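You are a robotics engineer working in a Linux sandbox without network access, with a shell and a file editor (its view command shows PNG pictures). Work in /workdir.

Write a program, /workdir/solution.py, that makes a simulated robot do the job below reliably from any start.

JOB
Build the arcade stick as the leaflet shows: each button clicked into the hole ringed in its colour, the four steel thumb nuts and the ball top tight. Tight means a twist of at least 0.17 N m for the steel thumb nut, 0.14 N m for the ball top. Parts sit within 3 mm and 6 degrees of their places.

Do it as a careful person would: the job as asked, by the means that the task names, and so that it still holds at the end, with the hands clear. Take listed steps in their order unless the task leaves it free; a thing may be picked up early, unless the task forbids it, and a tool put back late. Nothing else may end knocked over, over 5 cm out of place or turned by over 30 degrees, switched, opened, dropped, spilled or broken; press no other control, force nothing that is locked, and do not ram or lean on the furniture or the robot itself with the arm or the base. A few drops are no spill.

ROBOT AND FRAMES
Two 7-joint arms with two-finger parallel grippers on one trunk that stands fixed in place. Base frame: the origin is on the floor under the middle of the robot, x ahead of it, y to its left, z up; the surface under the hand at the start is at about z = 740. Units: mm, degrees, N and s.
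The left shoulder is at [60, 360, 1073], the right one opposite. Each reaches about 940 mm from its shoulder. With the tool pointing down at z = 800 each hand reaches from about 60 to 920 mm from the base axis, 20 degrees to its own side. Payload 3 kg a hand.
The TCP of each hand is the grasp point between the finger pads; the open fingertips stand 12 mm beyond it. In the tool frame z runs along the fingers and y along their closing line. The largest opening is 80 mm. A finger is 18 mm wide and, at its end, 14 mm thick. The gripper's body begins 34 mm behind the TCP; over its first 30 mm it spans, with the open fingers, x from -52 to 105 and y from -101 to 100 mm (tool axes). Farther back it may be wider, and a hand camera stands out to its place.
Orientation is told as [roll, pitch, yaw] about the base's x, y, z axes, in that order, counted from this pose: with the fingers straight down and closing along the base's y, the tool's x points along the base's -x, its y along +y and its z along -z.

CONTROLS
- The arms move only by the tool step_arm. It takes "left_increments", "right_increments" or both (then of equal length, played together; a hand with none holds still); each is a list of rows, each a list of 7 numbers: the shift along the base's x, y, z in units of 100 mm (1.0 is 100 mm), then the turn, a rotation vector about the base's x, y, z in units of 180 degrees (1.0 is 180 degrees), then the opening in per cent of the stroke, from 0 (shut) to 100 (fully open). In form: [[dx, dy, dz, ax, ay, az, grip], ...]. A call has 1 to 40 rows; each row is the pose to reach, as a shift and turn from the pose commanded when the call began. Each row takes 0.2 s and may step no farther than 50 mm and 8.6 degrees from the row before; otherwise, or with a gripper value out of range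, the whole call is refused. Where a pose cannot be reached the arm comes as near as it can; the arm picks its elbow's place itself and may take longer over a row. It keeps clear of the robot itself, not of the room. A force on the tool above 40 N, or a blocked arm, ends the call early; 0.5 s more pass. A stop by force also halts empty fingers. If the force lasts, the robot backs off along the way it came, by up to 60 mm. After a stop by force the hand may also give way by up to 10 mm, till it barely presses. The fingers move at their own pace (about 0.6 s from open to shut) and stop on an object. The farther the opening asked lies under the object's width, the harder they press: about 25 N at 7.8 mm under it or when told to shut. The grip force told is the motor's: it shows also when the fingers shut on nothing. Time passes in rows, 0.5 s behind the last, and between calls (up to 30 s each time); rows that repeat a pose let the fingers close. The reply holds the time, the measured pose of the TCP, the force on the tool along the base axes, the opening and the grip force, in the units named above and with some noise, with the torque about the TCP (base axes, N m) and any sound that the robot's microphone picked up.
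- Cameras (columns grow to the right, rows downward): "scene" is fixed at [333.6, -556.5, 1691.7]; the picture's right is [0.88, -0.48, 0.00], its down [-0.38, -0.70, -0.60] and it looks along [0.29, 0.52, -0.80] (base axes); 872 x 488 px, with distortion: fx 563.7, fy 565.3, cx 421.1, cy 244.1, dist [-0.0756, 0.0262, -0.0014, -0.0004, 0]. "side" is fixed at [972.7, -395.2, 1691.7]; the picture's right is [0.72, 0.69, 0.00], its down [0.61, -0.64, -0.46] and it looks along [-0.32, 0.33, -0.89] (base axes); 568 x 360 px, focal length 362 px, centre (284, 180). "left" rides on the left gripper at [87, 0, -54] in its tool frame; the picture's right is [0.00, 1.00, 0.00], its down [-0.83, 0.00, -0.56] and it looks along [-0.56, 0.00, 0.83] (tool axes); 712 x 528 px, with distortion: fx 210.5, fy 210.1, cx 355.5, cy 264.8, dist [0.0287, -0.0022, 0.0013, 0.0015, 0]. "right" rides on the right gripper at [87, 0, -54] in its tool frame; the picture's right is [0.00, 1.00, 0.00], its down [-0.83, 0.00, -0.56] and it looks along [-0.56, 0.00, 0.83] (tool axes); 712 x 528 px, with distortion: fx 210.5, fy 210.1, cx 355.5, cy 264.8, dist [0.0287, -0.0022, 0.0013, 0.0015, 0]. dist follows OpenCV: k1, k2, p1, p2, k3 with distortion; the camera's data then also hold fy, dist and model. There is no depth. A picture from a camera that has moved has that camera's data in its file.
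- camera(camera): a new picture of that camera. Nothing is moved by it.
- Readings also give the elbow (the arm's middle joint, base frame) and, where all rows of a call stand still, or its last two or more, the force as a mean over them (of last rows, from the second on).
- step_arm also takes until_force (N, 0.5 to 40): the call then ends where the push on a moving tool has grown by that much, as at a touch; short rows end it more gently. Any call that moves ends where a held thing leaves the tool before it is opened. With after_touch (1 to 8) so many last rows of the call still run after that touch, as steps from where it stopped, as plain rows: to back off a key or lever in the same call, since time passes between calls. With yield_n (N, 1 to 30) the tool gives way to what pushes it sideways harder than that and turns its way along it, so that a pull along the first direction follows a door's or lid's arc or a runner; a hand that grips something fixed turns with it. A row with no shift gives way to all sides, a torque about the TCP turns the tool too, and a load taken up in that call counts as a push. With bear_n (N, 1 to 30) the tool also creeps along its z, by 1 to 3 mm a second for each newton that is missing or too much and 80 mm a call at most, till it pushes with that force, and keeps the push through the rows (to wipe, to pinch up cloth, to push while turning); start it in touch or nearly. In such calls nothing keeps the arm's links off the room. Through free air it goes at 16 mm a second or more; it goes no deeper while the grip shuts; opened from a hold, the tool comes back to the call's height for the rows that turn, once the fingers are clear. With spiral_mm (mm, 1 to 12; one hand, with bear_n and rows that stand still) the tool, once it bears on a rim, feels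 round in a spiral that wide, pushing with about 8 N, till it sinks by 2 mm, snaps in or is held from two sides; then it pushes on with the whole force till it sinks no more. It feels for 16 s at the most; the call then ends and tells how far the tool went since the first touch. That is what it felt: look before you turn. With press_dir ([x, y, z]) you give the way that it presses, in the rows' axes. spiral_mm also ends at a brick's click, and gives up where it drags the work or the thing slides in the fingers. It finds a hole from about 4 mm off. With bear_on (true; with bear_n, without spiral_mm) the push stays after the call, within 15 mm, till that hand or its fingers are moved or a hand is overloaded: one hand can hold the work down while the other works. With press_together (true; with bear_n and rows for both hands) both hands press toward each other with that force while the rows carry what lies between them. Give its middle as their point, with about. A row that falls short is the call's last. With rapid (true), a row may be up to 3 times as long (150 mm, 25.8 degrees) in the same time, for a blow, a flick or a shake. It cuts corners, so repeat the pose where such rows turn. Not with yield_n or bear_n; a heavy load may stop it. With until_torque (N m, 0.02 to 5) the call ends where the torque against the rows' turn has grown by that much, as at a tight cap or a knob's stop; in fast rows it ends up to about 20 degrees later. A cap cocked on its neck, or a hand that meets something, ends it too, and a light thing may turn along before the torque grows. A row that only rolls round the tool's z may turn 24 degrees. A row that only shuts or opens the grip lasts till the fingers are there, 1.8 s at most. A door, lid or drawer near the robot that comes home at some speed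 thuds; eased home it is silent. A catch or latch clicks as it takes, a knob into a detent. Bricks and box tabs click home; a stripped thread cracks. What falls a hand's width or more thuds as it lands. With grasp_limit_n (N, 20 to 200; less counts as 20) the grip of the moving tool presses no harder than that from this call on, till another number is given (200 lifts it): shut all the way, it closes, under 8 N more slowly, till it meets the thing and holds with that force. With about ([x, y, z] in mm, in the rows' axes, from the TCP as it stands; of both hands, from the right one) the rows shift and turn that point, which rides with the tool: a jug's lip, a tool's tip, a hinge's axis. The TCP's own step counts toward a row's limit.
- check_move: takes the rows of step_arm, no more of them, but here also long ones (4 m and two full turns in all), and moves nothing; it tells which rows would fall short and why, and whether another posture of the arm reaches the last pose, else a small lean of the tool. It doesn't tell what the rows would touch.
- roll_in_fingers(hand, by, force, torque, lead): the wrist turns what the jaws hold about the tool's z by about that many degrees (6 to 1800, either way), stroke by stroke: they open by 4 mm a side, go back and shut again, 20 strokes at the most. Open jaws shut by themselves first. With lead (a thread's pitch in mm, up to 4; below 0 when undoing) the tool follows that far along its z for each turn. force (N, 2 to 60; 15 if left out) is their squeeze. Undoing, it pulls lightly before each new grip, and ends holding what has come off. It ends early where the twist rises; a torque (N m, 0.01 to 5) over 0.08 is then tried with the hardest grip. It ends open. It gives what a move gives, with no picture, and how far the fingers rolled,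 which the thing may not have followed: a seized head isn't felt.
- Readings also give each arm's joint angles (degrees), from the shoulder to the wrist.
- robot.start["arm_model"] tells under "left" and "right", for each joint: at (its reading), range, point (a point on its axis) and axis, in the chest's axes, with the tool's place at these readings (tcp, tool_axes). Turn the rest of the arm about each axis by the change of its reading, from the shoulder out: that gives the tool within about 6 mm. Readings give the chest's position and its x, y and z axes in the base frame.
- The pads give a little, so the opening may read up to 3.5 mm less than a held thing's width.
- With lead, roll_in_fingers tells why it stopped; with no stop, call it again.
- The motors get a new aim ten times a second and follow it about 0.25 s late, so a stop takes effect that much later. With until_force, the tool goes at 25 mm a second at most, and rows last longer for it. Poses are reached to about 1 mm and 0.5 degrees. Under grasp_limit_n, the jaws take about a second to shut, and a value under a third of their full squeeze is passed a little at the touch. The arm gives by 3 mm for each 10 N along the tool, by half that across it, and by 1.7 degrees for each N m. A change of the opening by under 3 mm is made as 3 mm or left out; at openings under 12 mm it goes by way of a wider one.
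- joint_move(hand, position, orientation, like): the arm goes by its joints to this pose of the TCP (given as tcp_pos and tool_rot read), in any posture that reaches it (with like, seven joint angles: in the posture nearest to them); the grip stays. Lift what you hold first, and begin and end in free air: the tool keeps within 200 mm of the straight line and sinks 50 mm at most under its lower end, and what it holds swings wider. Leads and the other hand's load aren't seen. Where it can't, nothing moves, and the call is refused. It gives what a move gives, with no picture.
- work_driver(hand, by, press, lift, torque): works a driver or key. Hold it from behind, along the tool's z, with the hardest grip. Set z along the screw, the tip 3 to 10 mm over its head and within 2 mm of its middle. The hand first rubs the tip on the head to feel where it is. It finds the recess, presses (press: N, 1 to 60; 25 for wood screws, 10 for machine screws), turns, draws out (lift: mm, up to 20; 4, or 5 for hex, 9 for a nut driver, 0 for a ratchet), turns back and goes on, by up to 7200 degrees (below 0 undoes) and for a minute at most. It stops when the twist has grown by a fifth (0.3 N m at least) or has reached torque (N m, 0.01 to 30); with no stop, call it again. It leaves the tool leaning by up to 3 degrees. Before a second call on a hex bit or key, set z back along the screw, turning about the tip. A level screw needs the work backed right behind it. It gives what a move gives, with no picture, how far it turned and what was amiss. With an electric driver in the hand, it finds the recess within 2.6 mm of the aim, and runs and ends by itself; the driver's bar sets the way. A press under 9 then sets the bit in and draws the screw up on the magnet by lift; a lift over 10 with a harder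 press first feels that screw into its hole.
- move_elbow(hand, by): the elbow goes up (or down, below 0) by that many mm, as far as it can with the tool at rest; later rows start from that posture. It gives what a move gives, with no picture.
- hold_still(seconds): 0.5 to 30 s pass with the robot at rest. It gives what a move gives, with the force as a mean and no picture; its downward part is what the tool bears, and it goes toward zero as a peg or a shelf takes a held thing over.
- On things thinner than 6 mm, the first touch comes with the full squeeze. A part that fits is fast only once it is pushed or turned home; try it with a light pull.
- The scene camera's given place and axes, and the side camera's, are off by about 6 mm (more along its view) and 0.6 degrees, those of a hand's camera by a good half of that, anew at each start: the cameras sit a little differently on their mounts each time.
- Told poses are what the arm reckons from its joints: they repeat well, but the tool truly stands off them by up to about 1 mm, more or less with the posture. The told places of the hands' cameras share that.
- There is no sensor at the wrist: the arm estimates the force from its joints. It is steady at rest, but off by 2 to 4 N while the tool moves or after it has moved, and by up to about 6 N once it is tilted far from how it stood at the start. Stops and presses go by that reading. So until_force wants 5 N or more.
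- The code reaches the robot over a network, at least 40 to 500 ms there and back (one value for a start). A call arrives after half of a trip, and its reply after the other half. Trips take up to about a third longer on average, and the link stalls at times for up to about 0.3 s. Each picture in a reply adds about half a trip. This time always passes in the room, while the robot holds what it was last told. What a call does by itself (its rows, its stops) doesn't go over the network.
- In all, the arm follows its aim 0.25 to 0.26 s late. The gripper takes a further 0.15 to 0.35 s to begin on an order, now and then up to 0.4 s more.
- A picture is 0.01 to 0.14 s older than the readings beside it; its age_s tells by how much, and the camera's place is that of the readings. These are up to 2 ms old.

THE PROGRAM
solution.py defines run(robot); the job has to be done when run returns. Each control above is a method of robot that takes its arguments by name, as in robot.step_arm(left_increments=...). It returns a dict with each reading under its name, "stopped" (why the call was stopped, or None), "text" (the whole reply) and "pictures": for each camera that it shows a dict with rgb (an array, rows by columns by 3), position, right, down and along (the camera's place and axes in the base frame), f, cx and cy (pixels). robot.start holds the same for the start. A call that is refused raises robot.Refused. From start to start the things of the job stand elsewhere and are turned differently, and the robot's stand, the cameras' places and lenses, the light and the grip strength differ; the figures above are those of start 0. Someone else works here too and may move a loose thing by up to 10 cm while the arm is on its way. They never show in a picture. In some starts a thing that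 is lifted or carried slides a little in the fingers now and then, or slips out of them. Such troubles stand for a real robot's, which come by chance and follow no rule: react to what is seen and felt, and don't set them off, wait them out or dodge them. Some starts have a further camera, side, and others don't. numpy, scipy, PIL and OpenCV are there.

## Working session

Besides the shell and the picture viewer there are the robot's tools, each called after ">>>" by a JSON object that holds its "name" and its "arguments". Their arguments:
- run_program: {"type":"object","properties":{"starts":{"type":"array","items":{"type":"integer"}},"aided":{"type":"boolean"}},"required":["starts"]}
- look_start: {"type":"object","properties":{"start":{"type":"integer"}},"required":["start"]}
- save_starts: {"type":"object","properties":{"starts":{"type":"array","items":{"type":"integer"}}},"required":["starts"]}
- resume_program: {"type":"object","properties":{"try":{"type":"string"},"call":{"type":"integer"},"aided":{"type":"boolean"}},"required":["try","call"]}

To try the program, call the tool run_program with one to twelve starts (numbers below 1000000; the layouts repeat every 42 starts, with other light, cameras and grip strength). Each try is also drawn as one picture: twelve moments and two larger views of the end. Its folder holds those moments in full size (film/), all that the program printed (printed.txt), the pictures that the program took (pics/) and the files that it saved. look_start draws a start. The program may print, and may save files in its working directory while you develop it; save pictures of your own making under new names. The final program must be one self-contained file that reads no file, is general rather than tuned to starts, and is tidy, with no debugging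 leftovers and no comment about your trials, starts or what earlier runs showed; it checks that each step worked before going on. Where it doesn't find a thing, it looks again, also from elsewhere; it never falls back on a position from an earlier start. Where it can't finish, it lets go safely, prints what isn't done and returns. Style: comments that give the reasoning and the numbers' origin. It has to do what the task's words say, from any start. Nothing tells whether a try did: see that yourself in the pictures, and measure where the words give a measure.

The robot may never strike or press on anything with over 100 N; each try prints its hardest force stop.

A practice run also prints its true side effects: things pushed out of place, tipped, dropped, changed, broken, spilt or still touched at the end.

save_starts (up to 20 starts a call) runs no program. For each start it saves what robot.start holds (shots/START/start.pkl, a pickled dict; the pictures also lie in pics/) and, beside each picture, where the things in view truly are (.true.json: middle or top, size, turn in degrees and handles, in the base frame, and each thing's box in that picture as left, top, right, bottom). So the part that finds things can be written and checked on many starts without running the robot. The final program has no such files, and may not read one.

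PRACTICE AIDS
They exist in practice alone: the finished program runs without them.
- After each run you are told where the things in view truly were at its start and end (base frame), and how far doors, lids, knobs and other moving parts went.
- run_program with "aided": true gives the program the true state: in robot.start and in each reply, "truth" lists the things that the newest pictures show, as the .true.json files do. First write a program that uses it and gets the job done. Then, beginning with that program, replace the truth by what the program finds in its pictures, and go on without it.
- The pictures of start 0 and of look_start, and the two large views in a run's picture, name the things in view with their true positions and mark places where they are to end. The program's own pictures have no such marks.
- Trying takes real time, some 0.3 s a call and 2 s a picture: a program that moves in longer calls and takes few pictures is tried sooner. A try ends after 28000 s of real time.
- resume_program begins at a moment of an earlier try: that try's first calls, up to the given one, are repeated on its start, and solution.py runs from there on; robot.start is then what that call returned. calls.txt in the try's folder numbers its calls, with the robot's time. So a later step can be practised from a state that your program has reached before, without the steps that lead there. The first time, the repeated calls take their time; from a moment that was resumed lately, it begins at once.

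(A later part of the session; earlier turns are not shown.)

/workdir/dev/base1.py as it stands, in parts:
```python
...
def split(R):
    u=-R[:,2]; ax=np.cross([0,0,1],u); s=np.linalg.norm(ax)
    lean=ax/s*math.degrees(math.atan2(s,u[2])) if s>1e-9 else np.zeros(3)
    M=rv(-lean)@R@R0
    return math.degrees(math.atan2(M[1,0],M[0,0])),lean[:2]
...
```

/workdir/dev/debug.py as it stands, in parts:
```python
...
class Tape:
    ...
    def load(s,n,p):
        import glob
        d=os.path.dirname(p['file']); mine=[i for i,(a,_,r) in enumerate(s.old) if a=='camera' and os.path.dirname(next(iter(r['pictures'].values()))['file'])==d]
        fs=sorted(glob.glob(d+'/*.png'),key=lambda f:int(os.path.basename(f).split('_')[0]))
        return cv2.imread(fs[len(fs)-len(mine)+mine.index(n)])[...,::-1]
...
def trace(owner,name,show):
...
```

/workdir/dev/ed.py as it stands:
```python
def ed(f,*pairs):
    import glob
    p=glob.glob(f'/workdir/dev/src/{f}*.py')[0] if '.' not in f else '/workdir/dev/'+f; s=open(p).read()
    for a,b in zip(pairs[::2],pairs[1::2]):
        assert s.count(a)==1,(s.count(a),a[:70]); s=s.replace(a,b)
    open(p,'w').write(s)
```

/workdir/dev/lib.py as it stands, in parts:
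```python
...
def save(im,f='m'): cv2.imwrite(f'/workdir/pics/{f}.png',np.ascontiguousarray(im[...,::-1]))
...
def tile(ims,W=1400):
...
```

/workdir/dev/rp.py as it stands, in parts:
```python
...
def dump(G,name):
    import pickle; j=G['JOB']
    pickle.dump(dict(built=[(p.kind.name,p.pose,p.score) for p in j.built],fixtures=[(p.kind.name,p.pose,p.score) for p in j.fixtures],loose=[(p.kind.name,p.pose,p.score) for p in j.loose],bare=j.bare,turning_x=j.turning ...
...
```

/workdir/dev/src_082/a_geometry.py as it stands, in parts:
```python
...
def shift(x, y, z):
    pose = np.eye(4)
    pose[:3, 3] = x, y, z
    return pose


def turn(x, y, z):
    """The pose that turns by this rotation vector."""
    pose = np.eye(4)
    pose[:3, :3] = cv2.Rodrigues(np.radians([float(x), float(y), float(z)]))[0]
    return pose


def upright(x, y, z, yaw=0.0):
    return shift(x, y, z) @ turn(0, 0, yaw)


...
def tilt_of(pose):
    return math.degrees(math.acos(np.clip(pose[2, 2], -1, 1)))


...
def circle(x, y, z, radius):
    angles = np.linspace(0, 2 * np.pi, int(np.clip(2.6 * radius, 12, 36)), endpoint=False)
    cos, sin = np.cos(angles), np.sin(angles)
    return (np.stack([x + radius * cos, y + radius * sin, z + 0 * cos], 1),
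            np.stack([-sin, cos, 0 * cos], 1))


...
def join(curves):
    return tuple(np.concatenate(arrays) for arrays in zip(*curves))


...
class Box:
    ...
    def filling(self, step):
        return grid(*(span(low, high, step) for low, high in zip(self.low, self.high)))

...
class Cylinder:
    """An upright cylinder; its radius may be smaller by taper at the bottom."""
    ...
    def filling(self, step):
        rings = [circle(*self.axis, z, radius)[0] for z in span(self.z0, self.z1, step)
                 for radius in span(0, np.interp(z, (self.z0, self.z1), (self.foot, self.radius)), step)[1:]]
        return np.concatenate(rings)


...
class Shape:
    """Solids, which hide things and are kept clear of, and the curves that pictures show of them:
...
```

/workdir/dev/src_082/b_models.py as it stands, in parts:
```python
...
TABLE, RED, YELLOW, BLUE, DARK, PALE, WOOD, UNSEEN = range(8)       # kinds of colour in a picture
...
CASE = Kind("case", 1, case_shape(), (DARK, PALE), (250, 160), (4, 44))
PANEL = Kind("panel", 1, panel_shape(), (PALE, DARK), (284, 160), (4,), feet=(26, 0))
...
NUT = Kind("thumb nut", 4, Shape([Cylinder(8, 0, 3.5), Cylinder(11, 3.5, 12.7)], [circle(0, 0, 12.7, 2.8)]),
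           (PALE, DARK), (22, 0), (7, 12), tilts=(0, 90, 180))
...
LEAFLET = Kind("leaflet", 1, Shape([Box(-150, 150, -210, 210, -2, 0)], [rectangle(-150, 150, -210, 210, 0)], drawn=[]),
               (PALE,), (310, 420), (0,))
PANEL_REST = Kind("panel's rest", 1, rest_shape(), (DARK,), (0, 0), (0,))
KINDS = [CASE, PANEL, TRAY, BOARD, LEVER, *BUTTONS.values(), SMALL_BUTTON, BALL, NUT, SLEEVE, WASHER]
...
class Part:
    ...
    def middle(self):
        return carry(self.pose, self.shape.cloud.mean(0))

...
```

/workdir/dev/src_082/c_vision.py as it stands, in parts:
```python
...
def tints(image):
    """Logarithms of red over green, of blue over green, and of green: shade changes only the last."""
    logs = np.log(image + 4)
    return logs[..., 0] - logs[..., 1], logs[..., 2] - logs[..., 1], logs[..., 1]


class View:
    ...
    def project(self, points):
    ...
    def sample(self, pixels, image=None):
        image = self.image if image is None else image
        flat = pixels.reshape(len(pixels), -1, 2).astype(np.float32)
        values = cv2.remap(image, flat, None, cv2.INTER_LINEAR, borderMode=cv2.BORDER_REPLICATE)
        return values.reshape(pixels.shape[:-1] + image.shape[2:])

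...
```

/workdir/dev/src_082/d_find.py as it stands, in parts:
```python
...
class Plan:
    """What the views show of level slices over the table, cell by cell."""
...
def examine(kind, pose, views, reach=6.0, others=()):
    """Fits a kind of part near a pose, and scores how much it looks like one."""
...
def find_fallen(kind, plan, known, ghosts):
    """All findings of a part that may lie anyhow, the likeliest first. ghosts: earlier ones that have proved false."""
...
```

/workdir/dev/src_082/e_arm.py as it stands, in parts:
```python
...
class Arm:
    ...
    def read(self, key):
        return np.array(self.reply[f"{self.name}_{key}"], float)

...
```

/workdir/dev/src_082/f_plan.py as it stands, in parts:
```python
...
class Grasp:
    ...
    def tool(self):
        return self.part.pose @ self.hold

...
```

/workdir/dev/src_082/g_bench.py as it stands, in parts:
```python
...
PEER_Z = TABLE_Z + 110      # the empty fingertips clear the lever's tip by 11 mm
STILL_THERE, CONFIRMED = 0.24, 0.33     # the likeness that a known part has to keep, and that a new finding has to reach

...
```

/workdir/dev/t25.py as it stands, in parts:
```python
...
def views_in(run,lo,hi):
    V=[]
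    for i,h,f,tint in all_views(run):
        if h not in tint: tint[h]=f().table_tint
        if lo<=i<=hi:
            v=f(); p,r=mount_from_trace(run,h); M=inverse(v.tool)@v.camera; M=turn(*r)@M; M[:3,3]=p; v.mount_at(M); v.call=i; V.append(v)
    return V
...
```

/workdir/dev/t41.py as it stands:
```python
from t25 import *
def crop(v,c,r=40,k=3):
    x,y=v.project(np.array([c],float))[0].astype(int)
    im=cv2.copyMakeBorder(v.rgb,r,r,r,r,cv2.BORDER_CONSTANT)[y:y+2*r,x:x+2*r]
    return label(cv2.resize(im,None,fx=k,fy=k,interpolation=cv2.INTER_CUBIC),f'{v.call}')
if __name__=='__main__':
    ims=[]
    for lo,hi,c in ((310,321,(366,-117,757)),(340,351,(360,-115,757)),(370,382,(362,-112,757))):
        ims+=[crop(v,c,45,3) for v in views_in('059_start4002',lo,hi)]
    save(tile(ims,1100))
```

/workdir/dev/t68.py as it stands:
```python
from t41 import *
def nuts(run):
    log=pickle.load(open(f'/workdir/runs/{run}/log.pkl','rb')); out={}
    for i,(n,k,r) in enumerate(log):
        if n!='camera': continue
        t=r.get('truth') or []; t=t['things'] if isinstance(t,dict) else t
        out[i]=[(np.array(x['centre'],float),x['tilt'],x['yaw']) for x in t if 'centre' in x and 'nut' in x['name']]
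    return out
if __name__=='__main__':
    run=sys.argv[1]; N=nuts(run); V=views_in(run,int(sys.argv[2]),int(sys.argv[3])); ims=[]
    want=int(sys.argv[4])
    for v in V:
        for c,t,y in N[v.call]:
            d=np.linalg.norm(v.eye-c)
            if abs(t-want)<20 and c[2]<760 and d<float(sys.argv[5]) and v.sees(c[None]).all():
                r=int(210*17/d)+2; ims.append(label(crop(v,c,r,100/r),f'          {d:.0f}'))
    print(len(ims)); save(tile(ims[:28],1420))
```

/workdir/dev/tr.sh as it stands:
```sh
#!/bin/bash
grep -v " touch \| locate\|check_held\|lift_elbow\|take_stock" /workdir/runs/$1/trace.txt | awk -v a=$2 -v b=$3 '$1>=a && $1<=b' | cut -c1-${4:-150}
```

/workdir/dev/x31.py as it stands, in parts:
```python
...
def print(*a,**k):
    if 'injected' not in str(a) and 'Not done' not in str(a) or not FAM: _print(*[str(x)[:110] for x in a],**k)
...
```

```bash
cd /workdir/dev; cat /tmp/[abc].txt; cat > /tmp/e.py <<'EOF'
from ed import ed
ed('b','''Shape([Cylinder(8, 0, 3.5), Cylinder(11, 3.5, 12.7)], [circle(0, 0, 12.7, 2.8)]),''','''Shape([Cylinder(6.8, 0, 3.8), Cylinder(11, 3.8, 12.8)], [circle(0, 0, z, 3) for z in (0, 12.8)]),''')
EOF
PYTHONPATH=. python3 /tmp/e.py; cat > t72.py <<'EOF'
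from t68 import *
import multiprocessing as mp
ALL={k.name:k for k in KINDS+[LEAFLET,PANEL_REST]}
EV=[e for f in sorted(glob.glob('ver/*.pkl')) for e in pickle.load(open(f,'rb')) if e['kind']=='thumb nut']
def truth(e,known):
    N=nuts(e['run']); T={}
    for i in e['seek']+e['close']:
        for c,t,y in N[i]:
            if not any(p.kind is NUT and np.linalg.norm(p.middle[:2]-c[:2])<5 for p in known): T[tuple((c/6).round())]=(c,t)
    return list(T.values())
d=lambda p:f'{p.middle.round().astype(int)}t{tilt_of(p.pose):.0f} s{p.score:.2f} e{p.edges:.2f}'
def one(e):
    known=[Part(ALL[n],p) for n,p in e['known']]; V=views_in(e['run'],e['seek'][0],e['close'][-1])
    S=[v for v in V if v.call in e['seek']]; C=[v for v in V if v.call in e['close'][:2]]
    F=find_fallen(NUT,Plan(S),known,[]); T=truth(e,known)
    out=f"{e['run'][-4:]}:{e['seek'][-1]} n{len(S)} TRUE {[(c.astype(int).tolist(),t) for c,t in T]}"
    alike=[p for p in F if np.linalg.norm((p.middle-e['first'])[:2])<15][:8]
    scr=[p for p in known if p.kind in (CASE,PANEL)]
    res=[(p,examine(NUT,p.pose,C,3,scr)) for p in alike]
    pickle.dump(([(p.pose,p.score,p.edges) for p in F],T),open(f"/tmp/F_{e['run']}_{e['seek'][-1]}.pkl",'wb'))
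    for p,q in res[:4]+[r for r in res[4:] if r[1].likeness==max(x[1].likeness for x in res)]: out+=f'\n    {d(p)} -> {d(q)} L{q.likeness:.2f}'
    return out
if __name__=='__main__':
    with mp.Pool(2) as p:
        for r in p.imap(one,EV): print(r,flush=True)
EOF
timeout 560 python3 t72.py
```

```text
lever: the lever has slipped out of the fingers
thumb nut: the thumb nut has slipped out of the fingers
thumb nut: the thumb nut has slipped out of the fingers
red button: the red button has slipped out of the fingers
1056 2686s DONE tape differs at 1057: step_arm vs check_move 18
818 2047s DONE tape differs at 819: step_arm vs check_move 11
494 1112s DONE tape differs at 495: step_arm vs check_move 2
1022:216 n3 TRUE [([573, -407, 746], 0)]
    [ 574 -406  747]t0 s0.77 e0.82 -> [ 575 -406  747]t0 s0.62 e0.77 L0.69
    [ 574 -406  747]t0 s0.77 e0.82 -> [ 575 -406  747]t0 s0.63 e0.78 L0.70
    [ 575 -405  749]t66 s0.53 e0.53 -> [ 573 -399  749]t78 s0.45 e0.51 L0.48
    [ 572 -406  749]t73 s0.45 e0.52 -> [ 570 -407  744]t73 s0.36 e0.42 L0.39
1022:400 n3 TRUE [([766, -223, 746], 0)]
    [ 767 -222  747]t0 s0.74 e0.80 -> [ 767 -223  748]t0 s0.69 e0.81 L0.75
    [ 767 -222  747]t0 s0.74 e0.80 -> [ 767 -223  748]t0 s0.70 e0.81 L0.75
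    [ 767 -221  749]t66 s0.52 e0.52 -> [ 766 -217  747]t59 s0.53 e0.59 L0.56
    [ 767 -221  749]t66 s0.51 e0.52 -> [ 766 -217  747]t59 s0.52 e0.59 L0.55
1023:172 n3 TRUE [([437, -75, 746], 0)]
    [437 -75 748]t0 s0.79 e0.82 -> [437 -75 748]t0 s0.34 e0.80 L0.52
    [437 -75 748]t0 s0.77 e0.80 -> [437 -75 748]t0 s0.33 e0.79 L0.51
    [437 -75 748]t0 s0.77 e0.80 -> [437 -75 748]t0 s0.33 e0.79 L0.51
    [436 -77 749]t68 s0.62 e0.62 -> [437 -77 748]t78 s0.22 e0.42 L0.30
1023:266 n3 TRUE [([484, -94, 746], 0)]
    [483 -94 748]t0 s0.75 e0.79 -> [483 -94 748]t0 s0.35 e0.83 L0.54
    [483 -94 748]t0 s0.75 e0.79 -> [483 -94 748]t0 s0.35 e0.83 L0.54
    [485 -95 749]t69 s0.58 e0.59 -> [484 -95 749]t68 s0.19 e0.40 L0.28
    [484 -94 750]t69 s0.55 e0.55 -> [483 -94 749]t44 s0.22 e0.51 L0.34
1023:361 n3 TRUE [([651, -294, 746], 180)]
    [ 650 -294  747]t178 s0.71 e0.74 -> [ 650 -294  747]t177 s0.57 e0.70 L0.63
    [ 650 -294  747]t178 s0.71 e0.74 -> [ 650 -294  747]t177 s0.57 e0.70 L0.63
    [ 649 -294  747]t0 s0.62 e0.63 -> [ 650 -297  747]t0 s0.35 e0.46 L0.40
    [ 649 -294  747]t0 s0.62 e0.63 -> [ 650 -297  747]t0 s0.35 e0.46 L0.40
1023:412 n3 TRUE [([363, 139, 746], 180)]
    [362 138 747]t176 s0.73 e0.76 -> [363 139 747]t179 s0.01 e0.60 L0.07
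    [362 138 747]t0 s0.70 e0.72 -> [362 140 747]t0 s0.01 e0.44 L0.05
    [362 138 747]t0 s0.69 e0.70 -> [362 140 747]t0 s0.01 e0.41 L0.05
    [360 139 748]t75 s0.54 e0.60 -> [358 141 747]t74 s0.01 e0.37 L0.05
    [363 137 749]t86 s0.50 e0.51 -> [367 134 748]t80 s0.02 e0.47 L0.09
1023:467 n10 TRUE [([363, 139, 746], 180)]
    [363 138 746]t179 s0.58 e0.78 -> [363 139 747]t178 s0.36 e0.81 L0.54
    [367 139 750]t99 s0.55 e0.59 -> [366 143 750]t102 s0.22 e0.47 L0.32
    [367 140 750]t95 s0.51 e0.54 -> [364 141 748]t89 s0.21 e0.46 L0.31
    [368 139 750]t95 s0.50 e0.53 -> [366 140 747]t106 s0.18 e0.39 L0.26
1023:495 n3 TRUE [([483, -95, 746], 0)]
    [483 -96 748]t0 s0.76 e0.80 -> [483 -96 748]t0 s0.38 e0.81 L0.55
    [483 -96 748]t0 s0.75 e0.80 -> [483 -96 748]t0 s0.38 e0.81 L0.55
    [483 -96 748]t0 s0.74 e0.78 -> [483 -96 748]t0 s0.37 e0.80 L0.55
    [485 -96 749]t70 s0.49 e0.50 -> [484 -96 749]t51 s0.24 e0.44 L0.32
1023:599 n3 TRUE [([363, 139, 746], 180)]
    [363 139 747]t179 s0.83 e0.87 -> [363 139 747]t179 s0.38 e0.84 L0.56
    [363 140 746]t0 s0.77 e0.78 -> [364 140 746]t0 s0.28 e0.62 L0.42
    [363 139 746]t0 s0.74 e0.75 -> [364 140 746]t0 s0.27 e0.60 L0.40
    [362 139 751]t82 s0.53 e0.56 -> [358 139 753]t88 s0.22 e0.45 L0.31
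1023:621 n3 TRUE [([363, 139, 746], 180)]
    [362 139 747]t0 s0.71 e0.72 -> [364 139 747]t0 s0.01 e0.49 L0.08
    [362 139 747]t0 s0.71 e0.72 -> [364 139 747]t0 s0.01 e0.48 L0.08
    [362 139 747]t177 s0.70 e0.72 -> [363 139 747]t177 s0.01 e0.67 L0.07
    [362 138 749]t88 s0.56 e0.56 -> [360 143 749]t96 s0.00 e0.46 L0.04
    [363 138 749]t86 s0.45 e0.45 -> [367 136 748]t88 s0.02 e0.39 L0.10
1023:676 n10 TRUE [([363, 139, 746], 180)]
    [362 139 746]t179 s0.70 e0.80 -> [363 139 747]t178 s0.37 e0.82 L0.55
    [364 135 749]t105 s0.56 e0.60 -> [361 137 748]t106 s0.23 e0.40 L0.30
    [364 138 747]t0 s0.55 e0.67 -> [363 141 747]t0 s0.24 e0.52 L0.35
    [365 133 748]t74 s0.55 e0.59 -> [363 139 744]t49 s0.33 e0.59 L0.44
1023:732 n10 TRUE [([363, 139, 746], 180)]
    [ 607 -479  759]t63 s0.51 e0.78 -> [ 608 -476  755]t62 s0.01 e0.14 L0.04
    [ 610 -481  754]t64 s0.48 e0.74 -> [ 607 -477  755]t80 s0.00 e0.31 L0.00
    [ 614 -480  753]t117 s0.35 e0.50 -> [ 613 -476  751]t102 s0.00 e0.28 L0.00
1023:787 n10 TRUE [([363, 139, 746], 180)]
    [366 140 748]t115 s0.46 e0.48 -> [365 141 749]t129 s0.26 e0.50 L0.36
    [363 139 746]t178 s0.41 e0.81 -> [363 139 747]t179 s0.37 e0.84 L0.55
    [363 139 747]t0 s0.35 e0.61 -> [363 141 747]t0 s0.19 e0.45 L0.30
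    [362 139 747]t0 s0.34 e0.58 -> [364 141 747]t0 s0.18 e0.42 L0.27
1023:820 n3 TRUE [([368, 144, 751], 90)]
    [367 143 753]t88 s0.87 e0.87 -> [367 144 752]t91 s0.31 e0.82 L0.50
    [367 143 753]t88 s0.86 e0.86 -> [367 144 752]t91 s0.30 e0.81 L0.49
    [367 143 753]t88 s0.86 e0.86 -> [367 144 752]t91 s0.30 e0.80 L0.49
    [367 143 753]t88 s0.81 e0.81 -> [367 144 752]t91 s0.30 e0.81 L0.49
1023:857 n3 TRUE [([368, 141, 746], 0)]
    [368 141 748]t0 s0.73 e0.77 -> [368 141 748]t0 s0.34 e0.80 L0.52
    [368 141 748]t0 s0.73 e0.77 -> [368 141 748]t0 s0.34 e0.80 L0.52
    [368 141 748]t0 s0.73 e0.77 -> [368 141 748]t0 s0.34 e0.80 L0.52
    [369 141 749]t66 s0.55 e0.55 -> [369 142 749]t70 s0.19 e0.43 L0.29
1023:880 n3 TRUE [([368, 141, 746], 0)]
    [368 141 748]t0 s0.71 e0.75 -> [368 141 748]t0 s0.17 e0.69 L0.34
    [368 141 748]t0 s0.71 e0.75 -> [368 141 748]t0 s0.17 e0.69 L0.34
    [368 141 748]t0 s0.69 e0.73 -> [368 141 748]t0 s0.17 e0.69 L0.35
    [366 143 750]t82 s0.56 e0.56 -> [366 142 750]t82 s0.11 e0.29 L0.18
1024:306 n3 TRUE [([595, -350, 746], 180), ([907, -353, 746], 0)]
    [ 595 -350  746]t178 s0.70 e0.77 -> [ 595 -351  746]t178 s0.38 e0.74 L0.53
    [ 595 -350  746]t178 s0.70 e0.77 -> [ 595 -351  746]t178 s0.38 e0.74 L0.53
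    [ 595 -351  747]t92 s0.50 e0.51 -> [ 592 -349  746]t93 s0.25 e0.39 L0.32
    [ 595 -351  747]t92 s0.50 e0.51 -> [ 592 -349  746]t93 s0.25 e0.39 L0.32
1024:355 n10 TRUE [([907, -353, 746], 0)]
    [ 226 -482  747]t0 s0.25 e0.31 -> [ 226 -480  747]t0 s0.00 e0.06 L0.00
    [ 227 -481  753]t80 s0.21 e0.25 -> [ 229 -481  753]t80 s0.00 e0.05 L0.00
1024:411 n10 TRUE [([907, -353, 746], 0)]
    [ 564 -529  758]t66 s0.50 e0.71 -> [ 568 -527  756]t61 s0.01 e0.14 L0.04
    [ 570 -531  755]t64 s0.21 e0.30 -> [ 567 -534  755]t74 s0.08 e0.21 L0.13
1024:457 n3 TRUE [([372, 58, 746], 0)]
    [373  58 747]t0 s0.71 e0.75 -> [374  58 747]t0 s0.23 e0.72 L0.41
    [373  58 747]t0 s0.71 e0.75 -> [374  58 747]t0 s0.23 e0.72 L0.41
    [373  58 747]t0 s0.71 e0.75 -> [374  58 747]t0 s0.23 e0.71 L0.40
    [371  59 749]t75 s0.50 e0.52 -> [372  57 750]t76 s0.15 e0.36 L0.23
1025:153 n3 TRUE [([478, -128, 746], 180)]
    [ 478 -128  746]t179 s0.72 e0.74 -> [ 479 -128  746]t175 s0.30 e0.72 L0.46
    [ 478 -128  746]t179 s0.72 e0.74 -> [ 479 -128  746]t175 s0.30 e0.72 L0.46
    [ 479 -127  746]t0 s0.65 e0.66 -> [ 480 -129  746]t0 s0.25 e0.57 L0.38
    [ 479 -127  746]t0 s0.62 e0.62 -> [ 479 -129  746]t0 s0.25 e0.58 L0.38
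1025:230 n3 TRUE [([478, -128, 746], 180)]
    [ 477 -128  746]t178 s0.75 e0.80 -> [ 478 -128  746]t179 s0.38 e0.82 L0.55
    [ 477 -128  746]t178 s0.75 e0.80 -> [ 478 -128  746]t179 s0.37 e0.81 L0.55
    [ 478 -128  746]t0 s0.73 e0.75 -> [ 478 -126  746]t0 s0.25 e0.54 L0.36
    [ 478 -128  746]t0 s0.73 e0.75 -> [ 478 -127  746]t0 s0.25 e0.54 L0.36
1025:262 n3 TRUE [([359, -3, 751], 90)]
    [359  -2 752]t91 s0.85 e0.85 -> [360  -3 751]t89 s0.30 e0.68 L0.45
    [359  -3 752]t91 s0.81 e0.81 -> [359  -3 752]t89 s0.31 e0.70 L0.47
    [361  -1 753]t89 s0.60 e0.62 -> [361  -1 752]t91 s0.25 e0.58 L0.38
    [361  -1 753]t77 s0.57 e0.58 -> [362   1 752]t79 s0.11 e0.40 L0.21
1025:294 n3 TRUE [([361, -2, 746], 0)]
    [360  -2 748]t0 s0.79 e0.84 -> [360  -3 747]t0 s0.32 e0.78 L0.50
    [360  -2 748]t0 s0.79 e0.84 -> [360  -3 747]t0 s0.32 e0.78 L0.50
    [361  -2 750]t67 s0.55 e0.55 -> [361  -2 748]t44 s0.18 e0.47 L0.29
    [360  -4 749]t69 s0.55 e0.55 -> [360  -4 748]t83 s0.21 e0.43 L0.30
1025:373 n3 TRUE [([575, -204, 746], 180)]
    [ 575 -204  746]t179 s0.69 e0.72 -> [ 575 -204  746]t178 s0.35 e0.72 L0.50
    [ 575 -204  746]t179 s0.68 e0.71 -> [ 575 -204  746]t178 s0.35 e0.72 L0.50
    [ 575 -203  747]t0 s0.63 e0.63 -> [ 576 -206  746]t0 s0.21 e0.43 L0.30
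    [ 575 -203  747]t0 s0.62 e0.62 -> [ 576 -206  747]t0 s0.21 e0.43 L0.30
1025:472 n3 TRUE [([416, -51, 746], 180)]
    [416 -50 747]t0 s0.68 e0.69 -> [417 -51 746]t0 s0.20 e0.48 L0.31
    [416 -50 747]t0 s0.68 e0.69 -> [417 -51 746]t0 s0.20 e0.47 L0.30
    [416 -50 747]t0 s0.68 e0.69 -> [417 -51 746]t0 s0.20 e0.47 L0.30
    [415 -50 747]t176 s0.66 e0.72 -> [416 -50 746]t174 s0.27 e0.71 L0.44
    [415 -50 747]t176 s0.66 e0.72 -> [416 -50 746]t174 s0.27 e0.71 L0.44
1025:528 n10 TRUE [([416, -51, 746], 180)]
    [416 -50 746]t179 s0.51 e0.62 -> [415 -51 746]t178 s0.36 e0.86 L0.56
    [421 -50 751]t85 s0.47 e0.51 -> [420 -48 751]t87 s0.19 e0.42 L0.28
    [421 -50 751]t82 s0.46 e0.51 -> [420 -48 751]t87 s0.20 e0.44 L0.30
    [416 -50 747]t0 s0.44 e0.52 -> [416 -48 747]t0 s0.19 e0.47 L0.30
1025:559 n3 TRUE [([374, 5, 746], 180)]
    [374   5 747]t178 s0.81 e0.86 -> [374   5 746]t178 s0.36 e0.82 L0.54
    [374   5 747]t178 s0.80 e0.85 -> [374   5 746]t179 s0.36 e0.82 L0.54
    [374   5 746]t0 s0.69 e0.70 -> [374   7 746]t0 s0.21 e0.48 L0.32
    [374   5 746]t0 s0.68 e0.70 -> [375   7 746]t0 s0.21 e0.48 L0.31
1025:596 n3 TRUE [([376, 2, 746], 180)]
    [376   2 746]t179 s0.81 e0.85 -> [376   2 747]t178 s0.34 e0.83 L0.53
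    [376   2 746]t179 s0.80 e0.84 -> [376   2 747]t178 s0.34 e0.82 L0.53
    [376   2 746]t0 s0.78 e0.80 -> [376   3 746]t0 s0.22 e0.52 L0.33
    [376   2 746]t0 s0.78 e0.80 -> [376   3 746]t0 s0.20 e0.48 L0.31
1025:703 n3 TRUE [([372, 24, 751], 90)]
    [372  24 752]t91 s0.70 e0.70 -> [372  24 751]t92 s0.27 e0.82 L0.47
    [372  24 752]t91 s0.70 e0.70 -> [372  24 751]t92 s0.27 e0.82 L0.47
    [372  24 752]t90 s0.65 e0.65 -> [372  24 751]t92 s0.27 e0.80 L0.47
    [372  24 752]t90 s0.65 e0.65 -> [372  24 751]t92 s0.27 e0.80 L0.47
1025:738 n3 TRUE [([371, 22, 746], 0)]
    [371  22 748]t0 s0.78 e0.83 -> [371  22 748]t0 s0.37 e0.83 L0.55
    [371  22 748]t0 s0.75 e0.80 -> [371  22 748]t0 s0.37 e0.83 L0.55
    [371  22 748]t0 s0.75 e0.80 -> [371  22 748]t0 s0.37 e0.84 L0.56
    [370  21 748]t68 s0.57 e0.57 -> [370  20 746]t79 s0.29 e0.51 L0.38
```

```bash
cd /workdir/dev; cat > t73.py <<'EOF'
from t68 import *
PAL=np.array([[200,200,170],[255,0,0],[255,255,0],[0,0,255],[0,0,0],[200,220,255],[180,120,40],[255,0,255]],np.uint8)
ims=[]
for run,calls,c in (('082_start1023',(415,418,469,472,624,627),(363,139,746)),('082_start1023',(883,886),(368,141,746)),('082_start1023',(175,178),(437,-75,746))):
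    for v in views_in(run,min(calls),max(calls)):
        if v.call in calls:
            ims.append(crop(v,c,45,2)); w=copy.copy(v); w.rgb=PAL[v.colours]; ims.append(crop(w,c,45,2))
            px=v.project(np.array([[c[0]+8,c[1],749],[c[0]+25,c[1],740],[c[0]-25,c[1],740]],float))
            r,b,g=tints(v.sample(px)); print(v.call,v.eye.round(),(r-v.table_tint[0]).round(2),(b-v.table_tint[1]).round(2),np.exp(g).round())
save(tile(ims,1460))
EOF
python3 t73.py
```

```text
415 [285. 156. 855.] [-0.04 -0.    0.  ] [ 0.08 -0.01  0.  ] [ 91. 123. 169.]
418 [382.  51. 855.] [-0.04 -0.    0.01] [ 0.11 -0.01 -0.01] [ 94. 152. 133.]
469 [287. 118. 858.] [-0.03  0.01  0.01] [ 0.08 -0.02 -0.02] [ 76. 119. 114.]
472 [378. 224. 858.] [-0.04 -0.   -0.  ] [ 0.13 -0.    0.  ] [194. 165. 159.]
883 [284. 159. 854.] [-0.03 -0.    0.01] [ 0.08  0.   -0.  ] [ 76. 136. 138.]
886 [382.  55. 854.] [-0.05 -0.    0.01] [ 0.11 -0.01 -0.02] [105. 134. 109.]
175 [355. -96. 859.] [-0.04 -0.    0.02] [ 0.08 -0.02 -0.03] [ 79. 123. 115.]
178 [446.  10. 859.] [-0.05  0.01  0.  ] [ 0.12 -0.01 -0.01] [177. 151. 124.]
```

View /workdir/pics/m.png

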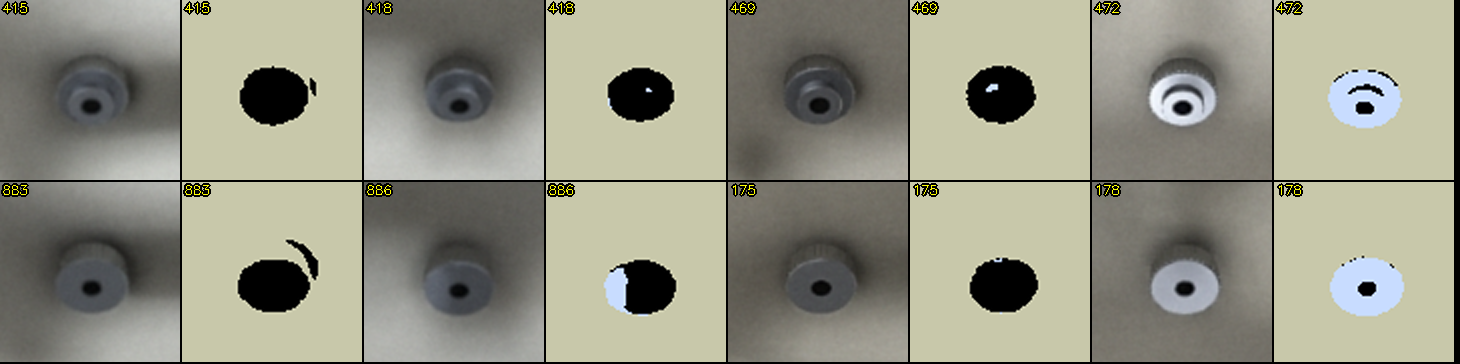

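```bash
cd /workdir/dev; cat > /tmp/e.py <<'EOF'
from ed import ed
ed('d','''    filled = filling(np.isin(body, part.kind.colours).mean(), np.mean(body == main), part)
''','''    shaded = main == PALE and depth < 160       # in the hand's shadow bare metal may be dark all over
    filled = filling(np.isin(body, part.kind.colours).mean(), 1 if shaded else np.mean(body == main), part)
''')
EOF
PYTHONPATH=. python3 /tmp/e.py; cat > t74.py <<'EOF'
from t72 import *
def one(e):
    known=[Part(ALL[n],p) for n,p in e['known']]; V=views_in(e['run'],e['close'][0],e['close'][-1])
    F,T=pickle.load(open(f"/tmp/F_{e['run']}_{e['seek'][-1]}.pkl",'rb')); F=[Part(NUT,*f) for f in F]
    out=f"{e['run'][-4:]}:{e['seek'][-1]} TRUE {[(c.astype(int).tolist(),t) for c,t in T]}"
    scr=[p for p in known if p.kind in (CASE,PANEL)]
    for k in range(0,len(V),2):
        C=V[k:k+2]; at=C[1].tool[:2,3]
        alike=[p for p in F if np.linalg.norm(p.middle[:2]-at)<20][:8]
        if alike:
            q=max((examine(NUT,p.pose,C,3,scr) for p in alike),key=lambda p:p.likeness); out+=f' | {d(q)} L{q.likeness:.2f}'
    return out
if __name__=='__main__':
    with mp.Pool(2) as p:
        for r in p.imap(one,EV): print(r,flush=True)
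EOF
timeout 560 python3 t74.py
```

```text
1022:216 TRUE [([573, -407, 746], 0)] | [ 575 -406  747]t0 s0.63 e0.78 L0.70
1022:400 TRUE [([766, -223, 746], 0)] | [ 767 -223  748]t0 s0.70 e0.81 L0.75
1023:172 TRUE [([437, -75, 746], 0)] | [437 -75 748]t0 s0.65 e0.80 L0.72
1023:266 TRUE [([484, -94, 746], 0)] | [483 -94 748]t0 s0.66 e0.83 L0.74
1023:361 TRUE [([651, -294, 746], 180)] | [ 650 -294  747]t177 s0.57 e0.70 L0.63
1023:412 TRUE [([363, 139, 746], 180)] | [363 139 747]t179 s0.49 e0.60 L0.54 | [558  83 792]t103 s0.18 e0.30 L0.23 | [551  89 800]t106 s0.20 e0.30 L0.24 | [567 -15 798]t95 s0.19 e0.34 L0.26
1023:467 TRUE [([363, 139, 746], 180)] | [363 139 747]t178 s0.68 e0.81 L0.74
1023:495 TRUE [([483, -95, 746], 0)] | [483 -96 748]t0 s0.67 e0.81 L0.74
1023:599 TRUE [([363, 139, 746], 180)] | [363 139 747]t179 s0.71 e0.84 L0.77
1023:621 TRUE [([363, 139, 746], 180)] | [363 139 747]t177 s0.54 e0.67 L0.60 | [552  91 806]t83 s0.17 e0.26 L0.21 | [518  30 802]t88 s0.12 e0.19 L0.15 | [564 -14 800]t106 s0.22 e0.38 L0.29 | [546  94 801]t80 s0.16 e0.23 L0.19
1023:676 TRUE [([363, 139, 746], 180)] | [363 139 747]t178 s0.68 e0.82 L0.75 | [583 -25 794]t91 s0.25 e0.48 L0.35 | [586 -29 791]t108 s0.23 e0.39 L0.30
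1023:732 TRUE [([363, 139, 746], 180)] | [ 607 -477  755]t80 s0.07 e0.31 L0.14 | [ 587 -477  746]t104 s0.07 e0.31 L0.15 | [546  40 788]t88 s0.25 e0.37 L0.31 | [579   0 792]t92 s0.25 e0.46 L0.34
1023:787 TRUE [([363, 139, 746], 180)] | [363 139 747]t179 s0.70 e0.84 L0.77
1023:820 TRUE [([368, 144, 751], 90)] | [367 144 752]t91 s0.80 e0.82 L0.81
1023:857 TRUE [([368, 141, 746], 0)] | [368 141 748]t0 s0.66 e0.80 L0.73
1023:880 TRUE [([368, 141, 746], 0)] | [368 141 748]t0 s0.54 e0.69 L0.61
1024:306 TRUE [([595, -350, 746], 180), ([907, -353, 746], 0)] | [ 595 -351  746]t178 s0.61 e0.74 L0.68 | [ 614 -159  803]t122 s0.20 e0.34 L0.26 | [ 426 -197  747]t0 s0.08 e0.24 L0.14
1024:355 TRUE [([907, -353, 746], 0)] | [584 -52 798]t76 s0.22 e0.35 L0.28 | [585 -83 801]t73 s0.24 e0.37 L0.29 | [586 -84 801]t67 s0.27 e0.42 L0.34
1024:411 TRUE [([907, -353, 746], 0)] | [ 567 -534  755]t74 s0.08 e0.21 L0.13
1024:457 TRUE [([372, 58, 746], 0)] | [374  58 747]t0 s0.58 e0.72 L0.64
1025:153 TRUE [([478, -128, 746], 180)] | [ 479 -128  746]t175 s0.56 e0.72 L0.64
1025:230 TRUE [([478, -128, 746], 180)] | [ 478 -128  746]t179 s0.66 e0.82 L0.74
1025:262 TRUE [([359, -3, 751], 90)] | [359  -3 752]t89 s0.63 e0.70 L0.67
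1025:294 TRUE [([361, -2, 746], 0)] | [360  -3 747]t0 s0.63 e0.78 L0.70
1025:373 TRUE [([575, -204, 746], 180)] | [ 575 -204  746]t178 s0.58 e0.72 L0.64
1025:472 TRUE [([416, -51, 746], 180)] | [416 -50 746]t174 s0.54 e0.71 L0.62 | [572  79 795]t100 s0.24 e0.39 L0.30 | [523 114 800]t87 s0.16 e0.25 L0.20 | [584 102 801]t65 s0.21 e0.41 L0.30
1025:528 TRUE [([416, -51, 746], 180)] | [415 -51 746]t178 s0.70 e0.86 L0.78
1025:559 TRUE [([374, 5, 746], 180)] | [374   5 746]t178 s0.66 e0.82 L0.74
1025:596 TRUE [([376, 2, 746], 180)] | [376   2 747]t178 s0.66 e0.83 L0.74
1025:703 TRUE [([372, 24, 751], 90)] | [372  24 751]t92 s0.68 e0.82 L0.75
1025:738 TRUE [([371, 22, 746], 0)] | [371  22 748]t0 s0.68 e0.84 L0.76
```

```bash
cd /workdir/dev; sed -i 's/STILL_THERE, CONFIRMED = 0.24, 0.33 /STILL_THERE, CONFIRMED = 0.24, 0.38 /' src/g_bench.py; grep -n CONFIRMED src/*; ./tr.sh 082_start1024 150 720 170 | grep -v "can_follow\|start_thread\|fit_held"; cat /workdir/runs/082_start1024/printed.txt | head -30
```

```text
src/g_bench.py:9:STILL_THERE, CONFIRMED = 0.24, 0.38     # the likeness that a known part has to keep, and that a new finding has to reach
src/g_bench.py:186:            (self.loose if seen.likeness > CONFIRMED else self.ghosts).append(seen)
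152 309s best_grasp thumb nut mounting=True right cost 1.4 w21.3 at (748.7,-351.9,753.2) y60.0 t0.0 to (528.5,61.4,803.5) y89.9 t0.0
154 314s follow (748.9,-351.1,739.8) y-0.0 t0.0 0.95 e0.95 True
156 317s follow (748.8,-351.1,739.9) y-0.0 t0.0 0.71 e0.81 True
161 326s pick ok
211 496s STOP roll_in_fingers the twist at the wrist rose to the torque asked for
211 496s feels_twist True ['fingers rolled: 2.0', 'strokes: 2']
211 496s screw ok
214 500s mount ok
219 511s best_grasp thumb nut mounting=True right cost 1.4 w21.3 at (571.8,-468.0,753.1) y45.0 t0.0 to (662.8,60.5,803.4) y74.7 t0.0
221 514s follow (571.8,-467.9,739.7) y-0.0 t0.0 0.94 e0.95 True
223 518s follow (571.8,-467.8,740.1) y-0.0 t0.0 0.70 e0.82 True
227 526s pick ok
277 694s STOP roll_in_fingers the twist at the wrist rose to the torque asked for
277 694s feels_twist True ['fingers rolled: 2.0', 'strokes: 2']
277 694s screw ok
280 698s mount ok
285 709s best_grasp thumb nut mounting=True right cost 1.4 w21.3 at (625.5,-448.6,753.1) y15.0 t0.0 to (527.9,-162.5,803.1) y74.6 t0.0
287 713s follow (625.5,-448.5,739.7) y-0.0 t0.0 0.97 e0.97 True
289 717s follow (625.6,-448.5,739.8) y0.0 t0.0 0.51 e0.92 True
294 726s pick ok
296 735s INJECT thumb nut (559.1,-355.5,823.0) y95.9 t0.3
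296 735s mount TROUBLE injected drop
331 838s verify thumb nut first [ 594. -349.  746.]t15 s0.76 L0.78 NO [ 614. -157.  800.]t110 s0.18 L0.26 [ 414. -198.  747.]t0 s0.00 L0.02 [ 609. -134.  799.]t98 s0.17 L
386 987s verify thumb nut first [ 230. -471.  754.]t90 s0.40 L0.43 NO [ 231. -469.  754.]t90 s0.00 L0.00 [588. -53. 793.]t83 s0.18 L0.23 [572. -78. 794.]t95 s0.13 L0.23 [
386 987s search done
424 1092s verify thumb nut first [ 565. -529.  759.]t67 s0.44 L0.52 NO [ 567. -527.  756.]t61 s0.01 L0.03 YES [ 905. -355.  747.]t96 s0.40 L0.41
424 1092s search done
424 1092s recover done
424 1092s BELIEF thumb nut [ 595. -351.  743.]/t3/0.34 [ 905. -355.  747.]/t96/0.40 TRUE 529,63,796/t0 663,62,796/t0 595,-350,746/t180 907,-353,746/t0
424 1092s best_grasp thumb nut mounting=True none
429 1105s best_grasp thumb nut mounting=False right cost 38.0 w23.0 at (904.5,-355.7,756.1) y-129.4 t31.8 to (362.3,60.5,759.5) y171.9 t50.2
431 1111s follow (897.7,-359.0,748.1) y-71.6 t83.9 0.31 e0.37 True
433 1114s follow (897.4,-356.9,750.4) y-71.7 t82.4 0.36 e0.42 True
438 1123s pick ok
463 1218s verify thumb nut first [373.  58. 747.]t0 s0.69 L0.71 NO YES [374.  58. 747.]t0 s0.24 L0.43
463 1218s put_down ok
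464 1218s best_grasp thumb nut mounting=True right cost 1.3 w21.3 at (373.6,57.8,753.3) y105.0 t0.0 to (527.9,-162.5,803.1) y74.6 t0.0
467 1224s follow (373.3,58.3,740.0) y0.0 t0.0 0.89 e0.90 True
469 1228s follow (373.3,58.3,740.1) y0.0 t0.0 0.45 e0.79 True
473 1235s pick ok
522 1402s STOP roll_in_fingers the twist at the wrist rose to the torque asked for
522 1402s feels_twist True ['fingers rolled: 2.0', 'strokes: 2']
522 1402s screw ok
525 1406s mount ok
525 1406s best_grasp thumb nut mounting=True none
531 1428s best_grasp thumb nut mounting=False right cost 1.9 w21.2 at (595.7,-350.6,753.9) y-9.5 t0.4 to (365.3,60.5,757.4) y108.8 t2.5
534 1434s follow (594.3,-350.5,736.3) y1.7 t2.8 0.77 e0.78 True
536 1437s follow (594.3,-350.5,736.2) y1.7 t2.8 0.40 e0.72 True
540 1444s pick ok
546 1464s put_down ok
547 1464s best_grasp thumb nut mounting=True right cost 1.4 w21.3 at (365.4,61.0,753.2) y105.1 t0.0 to (661.0,-164.5,802.6) y74.3 t0.0
551 1471s follow (365.3,60.6,739.9) y120.1 t0.0 0.47 e0.47 True
553 1475s follow (365.6,61.1,739.8) y120.1 t0.0 0.26 e0.46 True
558 1484s pick ok
607 1641s feels_twist False ['fingers rolled: 60.0', 'strokes: 1']
628 1709s feels_twist False ['fingers rolled: 60.0', 'strokes: 1']
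649 1777s feels_twist False ['fingers rolled: 60.0', 'strokes: 1']
655 1794s screw ok
658 1798s mount ok
660 1798s best_grasp red button mounting=True right cost 0.8 w23.2 at (438.3,-56.6,776.5) y150.0 t0.0 to (603.2,-33.6,803.9) y59.3 t0.0
664 1806s follow (438.3,-56.5,739.9) y-0.0 t0.0 0.95 e1.00 True
666 1810s follow (438.4,-56.5,739.3) y-0.0 t0.0 0.79 e0.84 True
671 1818s pick ok
672 1821s INJECT red button (438.1,-56.0,801.3) y149.8 t0.3
672 1821s mount TROUBLE injected drop
688 1873s verify red button first [438. -56. 757.]t0 s0.69 L0.70 NO YES [438. -56. 757.]t0 s0.72 L0.73
688 1873s recover done
688 1873s BELIEF red button [ 812. -431.  757.]/t0/0.82 [438. -56. 757.]/t0/0.72 TRUE 812,-430,755/t0 438,-55,755/t0
689 1873s best_grasp red button mounting=True right cost 0.8 w23.2 at (438.2,-55.8,776.0) y15.0 t0.0 to (603.2,-33.6,803.9) y59.3 t0.0
692 1881s follow (438.3,-55.8,739.6) y0.0 t0.0 0.95 e1.00 True
694 1885s follow (438.2,-56.0,739.0) y0.0 t0.0 0.82 e0.84 True
699 1893s pick ok
709 1914s lower ok
710 1916s click ok
714 1922s mount ok
715 1922s best_grasp blue button mounting=True right cost 1.0 w23.2 at (341.7,-237.3,776.8) y75.0 t0.0 to (565.3,-33.1,804.1) y14.3 t0.0
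718 1929s follow (341.5,-237.2,739.8) y0.0 t0.0 0.91 e0.91 True
720 1932s follow (341.6,-237.3,739.4) y0.0 t0.0 0.79 e0.81 True
washer: the washer does not go in
Not sure: a thumb nut is screwed down, but its twist could not be felt.
The arcade stick is built.
calls 1533 real 2255 cpu 361
```

```bash
cd /workdir/dev; cat > t75.py <<'EOF'
from t68 import *
import multiprocessing as mp
def one(run):
    N=nuts(run); L=open(f'/workdir/runs/{run}/trace.txt').read().split('\n'); out=[]; nut=False; ev=[]
    for l in L:
        w=l.split()
        if len(w)>3 and w[2]=='best_grasp': nut='thumb' in l; cur=[]
        if len(w)>3 and w[2]=='follow' and nut:
            cur.append((int(w[0]),np.array([float(x) for x in re.findall(r'-?[\d.]+',w[3])])))
            if len(cur)==2: ev.append(cur)
    V={v.call:v for v in views_in(run,ev[0][0][0],ev[-1][1][0]) }
    for (a,p),(b,_) in ev:
        if a not in V or b not in V or not N[a]: continue
        c,t,_=min(N[a],key=lambda x:np.linalg.norm(x[0][:2]-p[:2]))
        if 10<t<170: continue
        up=upright(c[0],c[1],740); fl=up@shift(0,0,12.8)@turn(180,0,0); s=f'{run[-4:]}:{a} true t{t}'
        for vs,reach in (([V[a]],8),([V[a],V[b]],2)):
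            r=[examine(NUT,q,vs,reach) for q in (up,fl)]; up,fl=r[0].pose,r[1].pose
            s+=f' | up e{r[0].edges:.2f} L{r[0].likeness:.2f} flip e{r[1].edges:.2f} L{r[1].likeness:.2f}'
        out.append(s)
    return '\n'.join(out)
if __name__=='__main__':
    with mp.Pool(2) as p:
        for r in p.imap(one,[f'082_start{n}' for n in (1022,1023,1024,1025)]): print(r,flush=True)
EOF
timeout 560 python3 t75.py
```

```text
1022:131 true t0 | up e0.97 L0.97 flip e0.67 L0.67 | up e0.95 L0.88 flip e0.65 L0.60
1022:198 true t0 | up e0.97 L0.97 flip e0.62 L0.62 | up e0.91 L0.84 flip e0.48 L0.42
1022:226 true t0 | up e1.00 L1.00 flip e0.67 L0.67 | up e0.92 L0.85 flip e0.49 L0.42
1022:293 true t0 | up e1.00 L1.00 flip e0.62 L0.62 | up e0.86 L0.80 flip e0.44 L0.38
1022:382 true t0 | up e0.81 L0.81 flip e0.45 L0.45 | up e0.82 L0.76 flip e0.50 L0.46
1022:410 true t0 | up e0.80 L0.79 flip e0.47 L0.47 | up e0.78 L0.73 flip e0.45 L0.41
1023:154 true t0 | up e1.00 L0.99 flip e0.60 L0.58 | up e0.86 L0.79 flip e0.47 L0.42
1023:182 true t0 | up e1.00 L0.98 flip e0.61 L0.58 | up e0.77 L0.70 flip e0.43 L0.38
1023:247 true t0 | up e1.00 L1.00 flip e0.62 L0.62 | up e0.93 L0.85 flip e0.59 L0.54
1023:276 true t0 | up e1.00 L1.00 flip e0.62 L0.61 | up e0.84 L0.78 flip e0.48 L0.42
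1023:342 true t0 | up e1.00 L1.00 flip e0.62 L0.61 | up e0.78 L0.72 flip e0.47 L0.41
1023:382 true t180 | up e0.70 L0.69 flip e0.83 L0.82 | up e0.45 L0.42 flip e0.76 L0.69
1023:388 true t180 | up e0.95 L0.95 flip e0.75 L0.75 | up e0.61 L0.57 flip e0.66 L0.62
1023:476 true t0 | up e1.00 L0.97 flip e0.62 L0.58 | up e0.55 L0.46 flip e0.38 L0.31
1023:505 true t0 | up e1.00 L0.97 flip e0.62 L0.58 | up e0.53 L0.45 flip e0.39 L0.32
1023:577 true t180 | up e0.75 L0.73 flip e0.92 L0.88 | up e0.60 L0.57 flip e0.81 L0.78
1023:796 true t180 | up e0.74 L0.72 flip e0.89 L0.84 | up e0.75 L0.73 flip e0.86 L0.83
1023:869 true t0 | up e1.00 L0.34 flip e0.49 L0.15 | up e0.79 L0.53 flip e0.47 L0.32
1023:890 true t0 | up e0.98 L0.94 flip e0.53 L0.50 | up e0.88 L0.78 flip e0.56 L0.49
1023:911 true t0 | up e1.00 L0.98 flip e0.68 L0.65 | up e0.85 L0.78 flip e0.51 L0.44
1024:154 true t0 | up e1.00 L1.00 flip e0.60 L0.60 | up e0.87 L0.81 flip e0.44 L0.38
1024:221 true t0 | up e1.00 L0.99 flip e0.62 L0.61 | up e0.83 L0.77 flip e0.45 L0.39
1024:287 true t0 | up e1.00 L1.00 flip e0.62 L0.61 | up e0.90 L0.83 flip e0.47 L0.42
1024:431 true t0 | up e0.82 L0.80 flip e0.44 L0.44 | up e0.80 L0.79 flip e0.51 L0.50
1024:467 true t0 | up e1.00 L1.00 flip e0.66 L0.66 | up e0.84 L0.78 flip e0.51 L0.48
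1024:534 true t180 | up e0.68 L0.68 flip e0.80 L0.80 | up e0.53 L0.49 flip e0.71 L0.66
1025:133 true t0 | up e1.00 L1.00 flip e0.58 L0.58 | up e0.85 L0.80 flip e0.51 L0.48
1025:164 true t0 | up e1.00 L1.00 flip e0.62 L0.61 | up e0.91 L0.84 flip e0.53 L0.49
1025:213 true t180 | up e0.75 L0.75 flip e0.91 L0.91 | up e0.58 L0.54 flip e0.78 L0.72
1025:240 true t180 | up e0.65 L0.63 flip e0.74 L0.73 | up e0.54 L0.49 flip e0.75 L0.67
1025:304 true t0 | up e0.97 L0.97 flip e0.60 L0.59 | up e0.86 L0.80 flip e0.49 L0.43
1025:353 true t0 | up e1.00 L1.00 flip e0.62 L0.61 | up e0.88 L0.81 flip e0.46 L0.40
1025:383 true t0 | up e0.94 L0.94 flip e0.56 L0.56 | up e0.84 L0.76 flip e0.53 L0.48
1025:400 true t0 | up e1.00 L1.00 flip e0.57 L0.57 | up e0.86 L0.80 flip e0.54 L0.50
1025:452 true t180 | up e0.80 L0.80 flip e0.65 L0.64 | up e0.67 L0.64 flip e0.65 L0.61
1025:537 true t180 | up e0.74 L0.74 flip e0.86 L0.85 | up e0.63 L0.57 flip e0.79 L0.71
1025:569 true t180 | up e0.64 L0.62 flip e0.65 L0.63 | up e0.52 L0.47 flip e0.77 L0.68
1025:679 true t180 | up e0.78 L0.77 flip e0.64 L0.64 | up e0.89 L0.89 flip e0.71 L0.69
1025:748 true t0 | up e0.97 L0.97 flip e0.60 L0.60 | up e0.83 L0.78 flip e0.50 L0.45
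```

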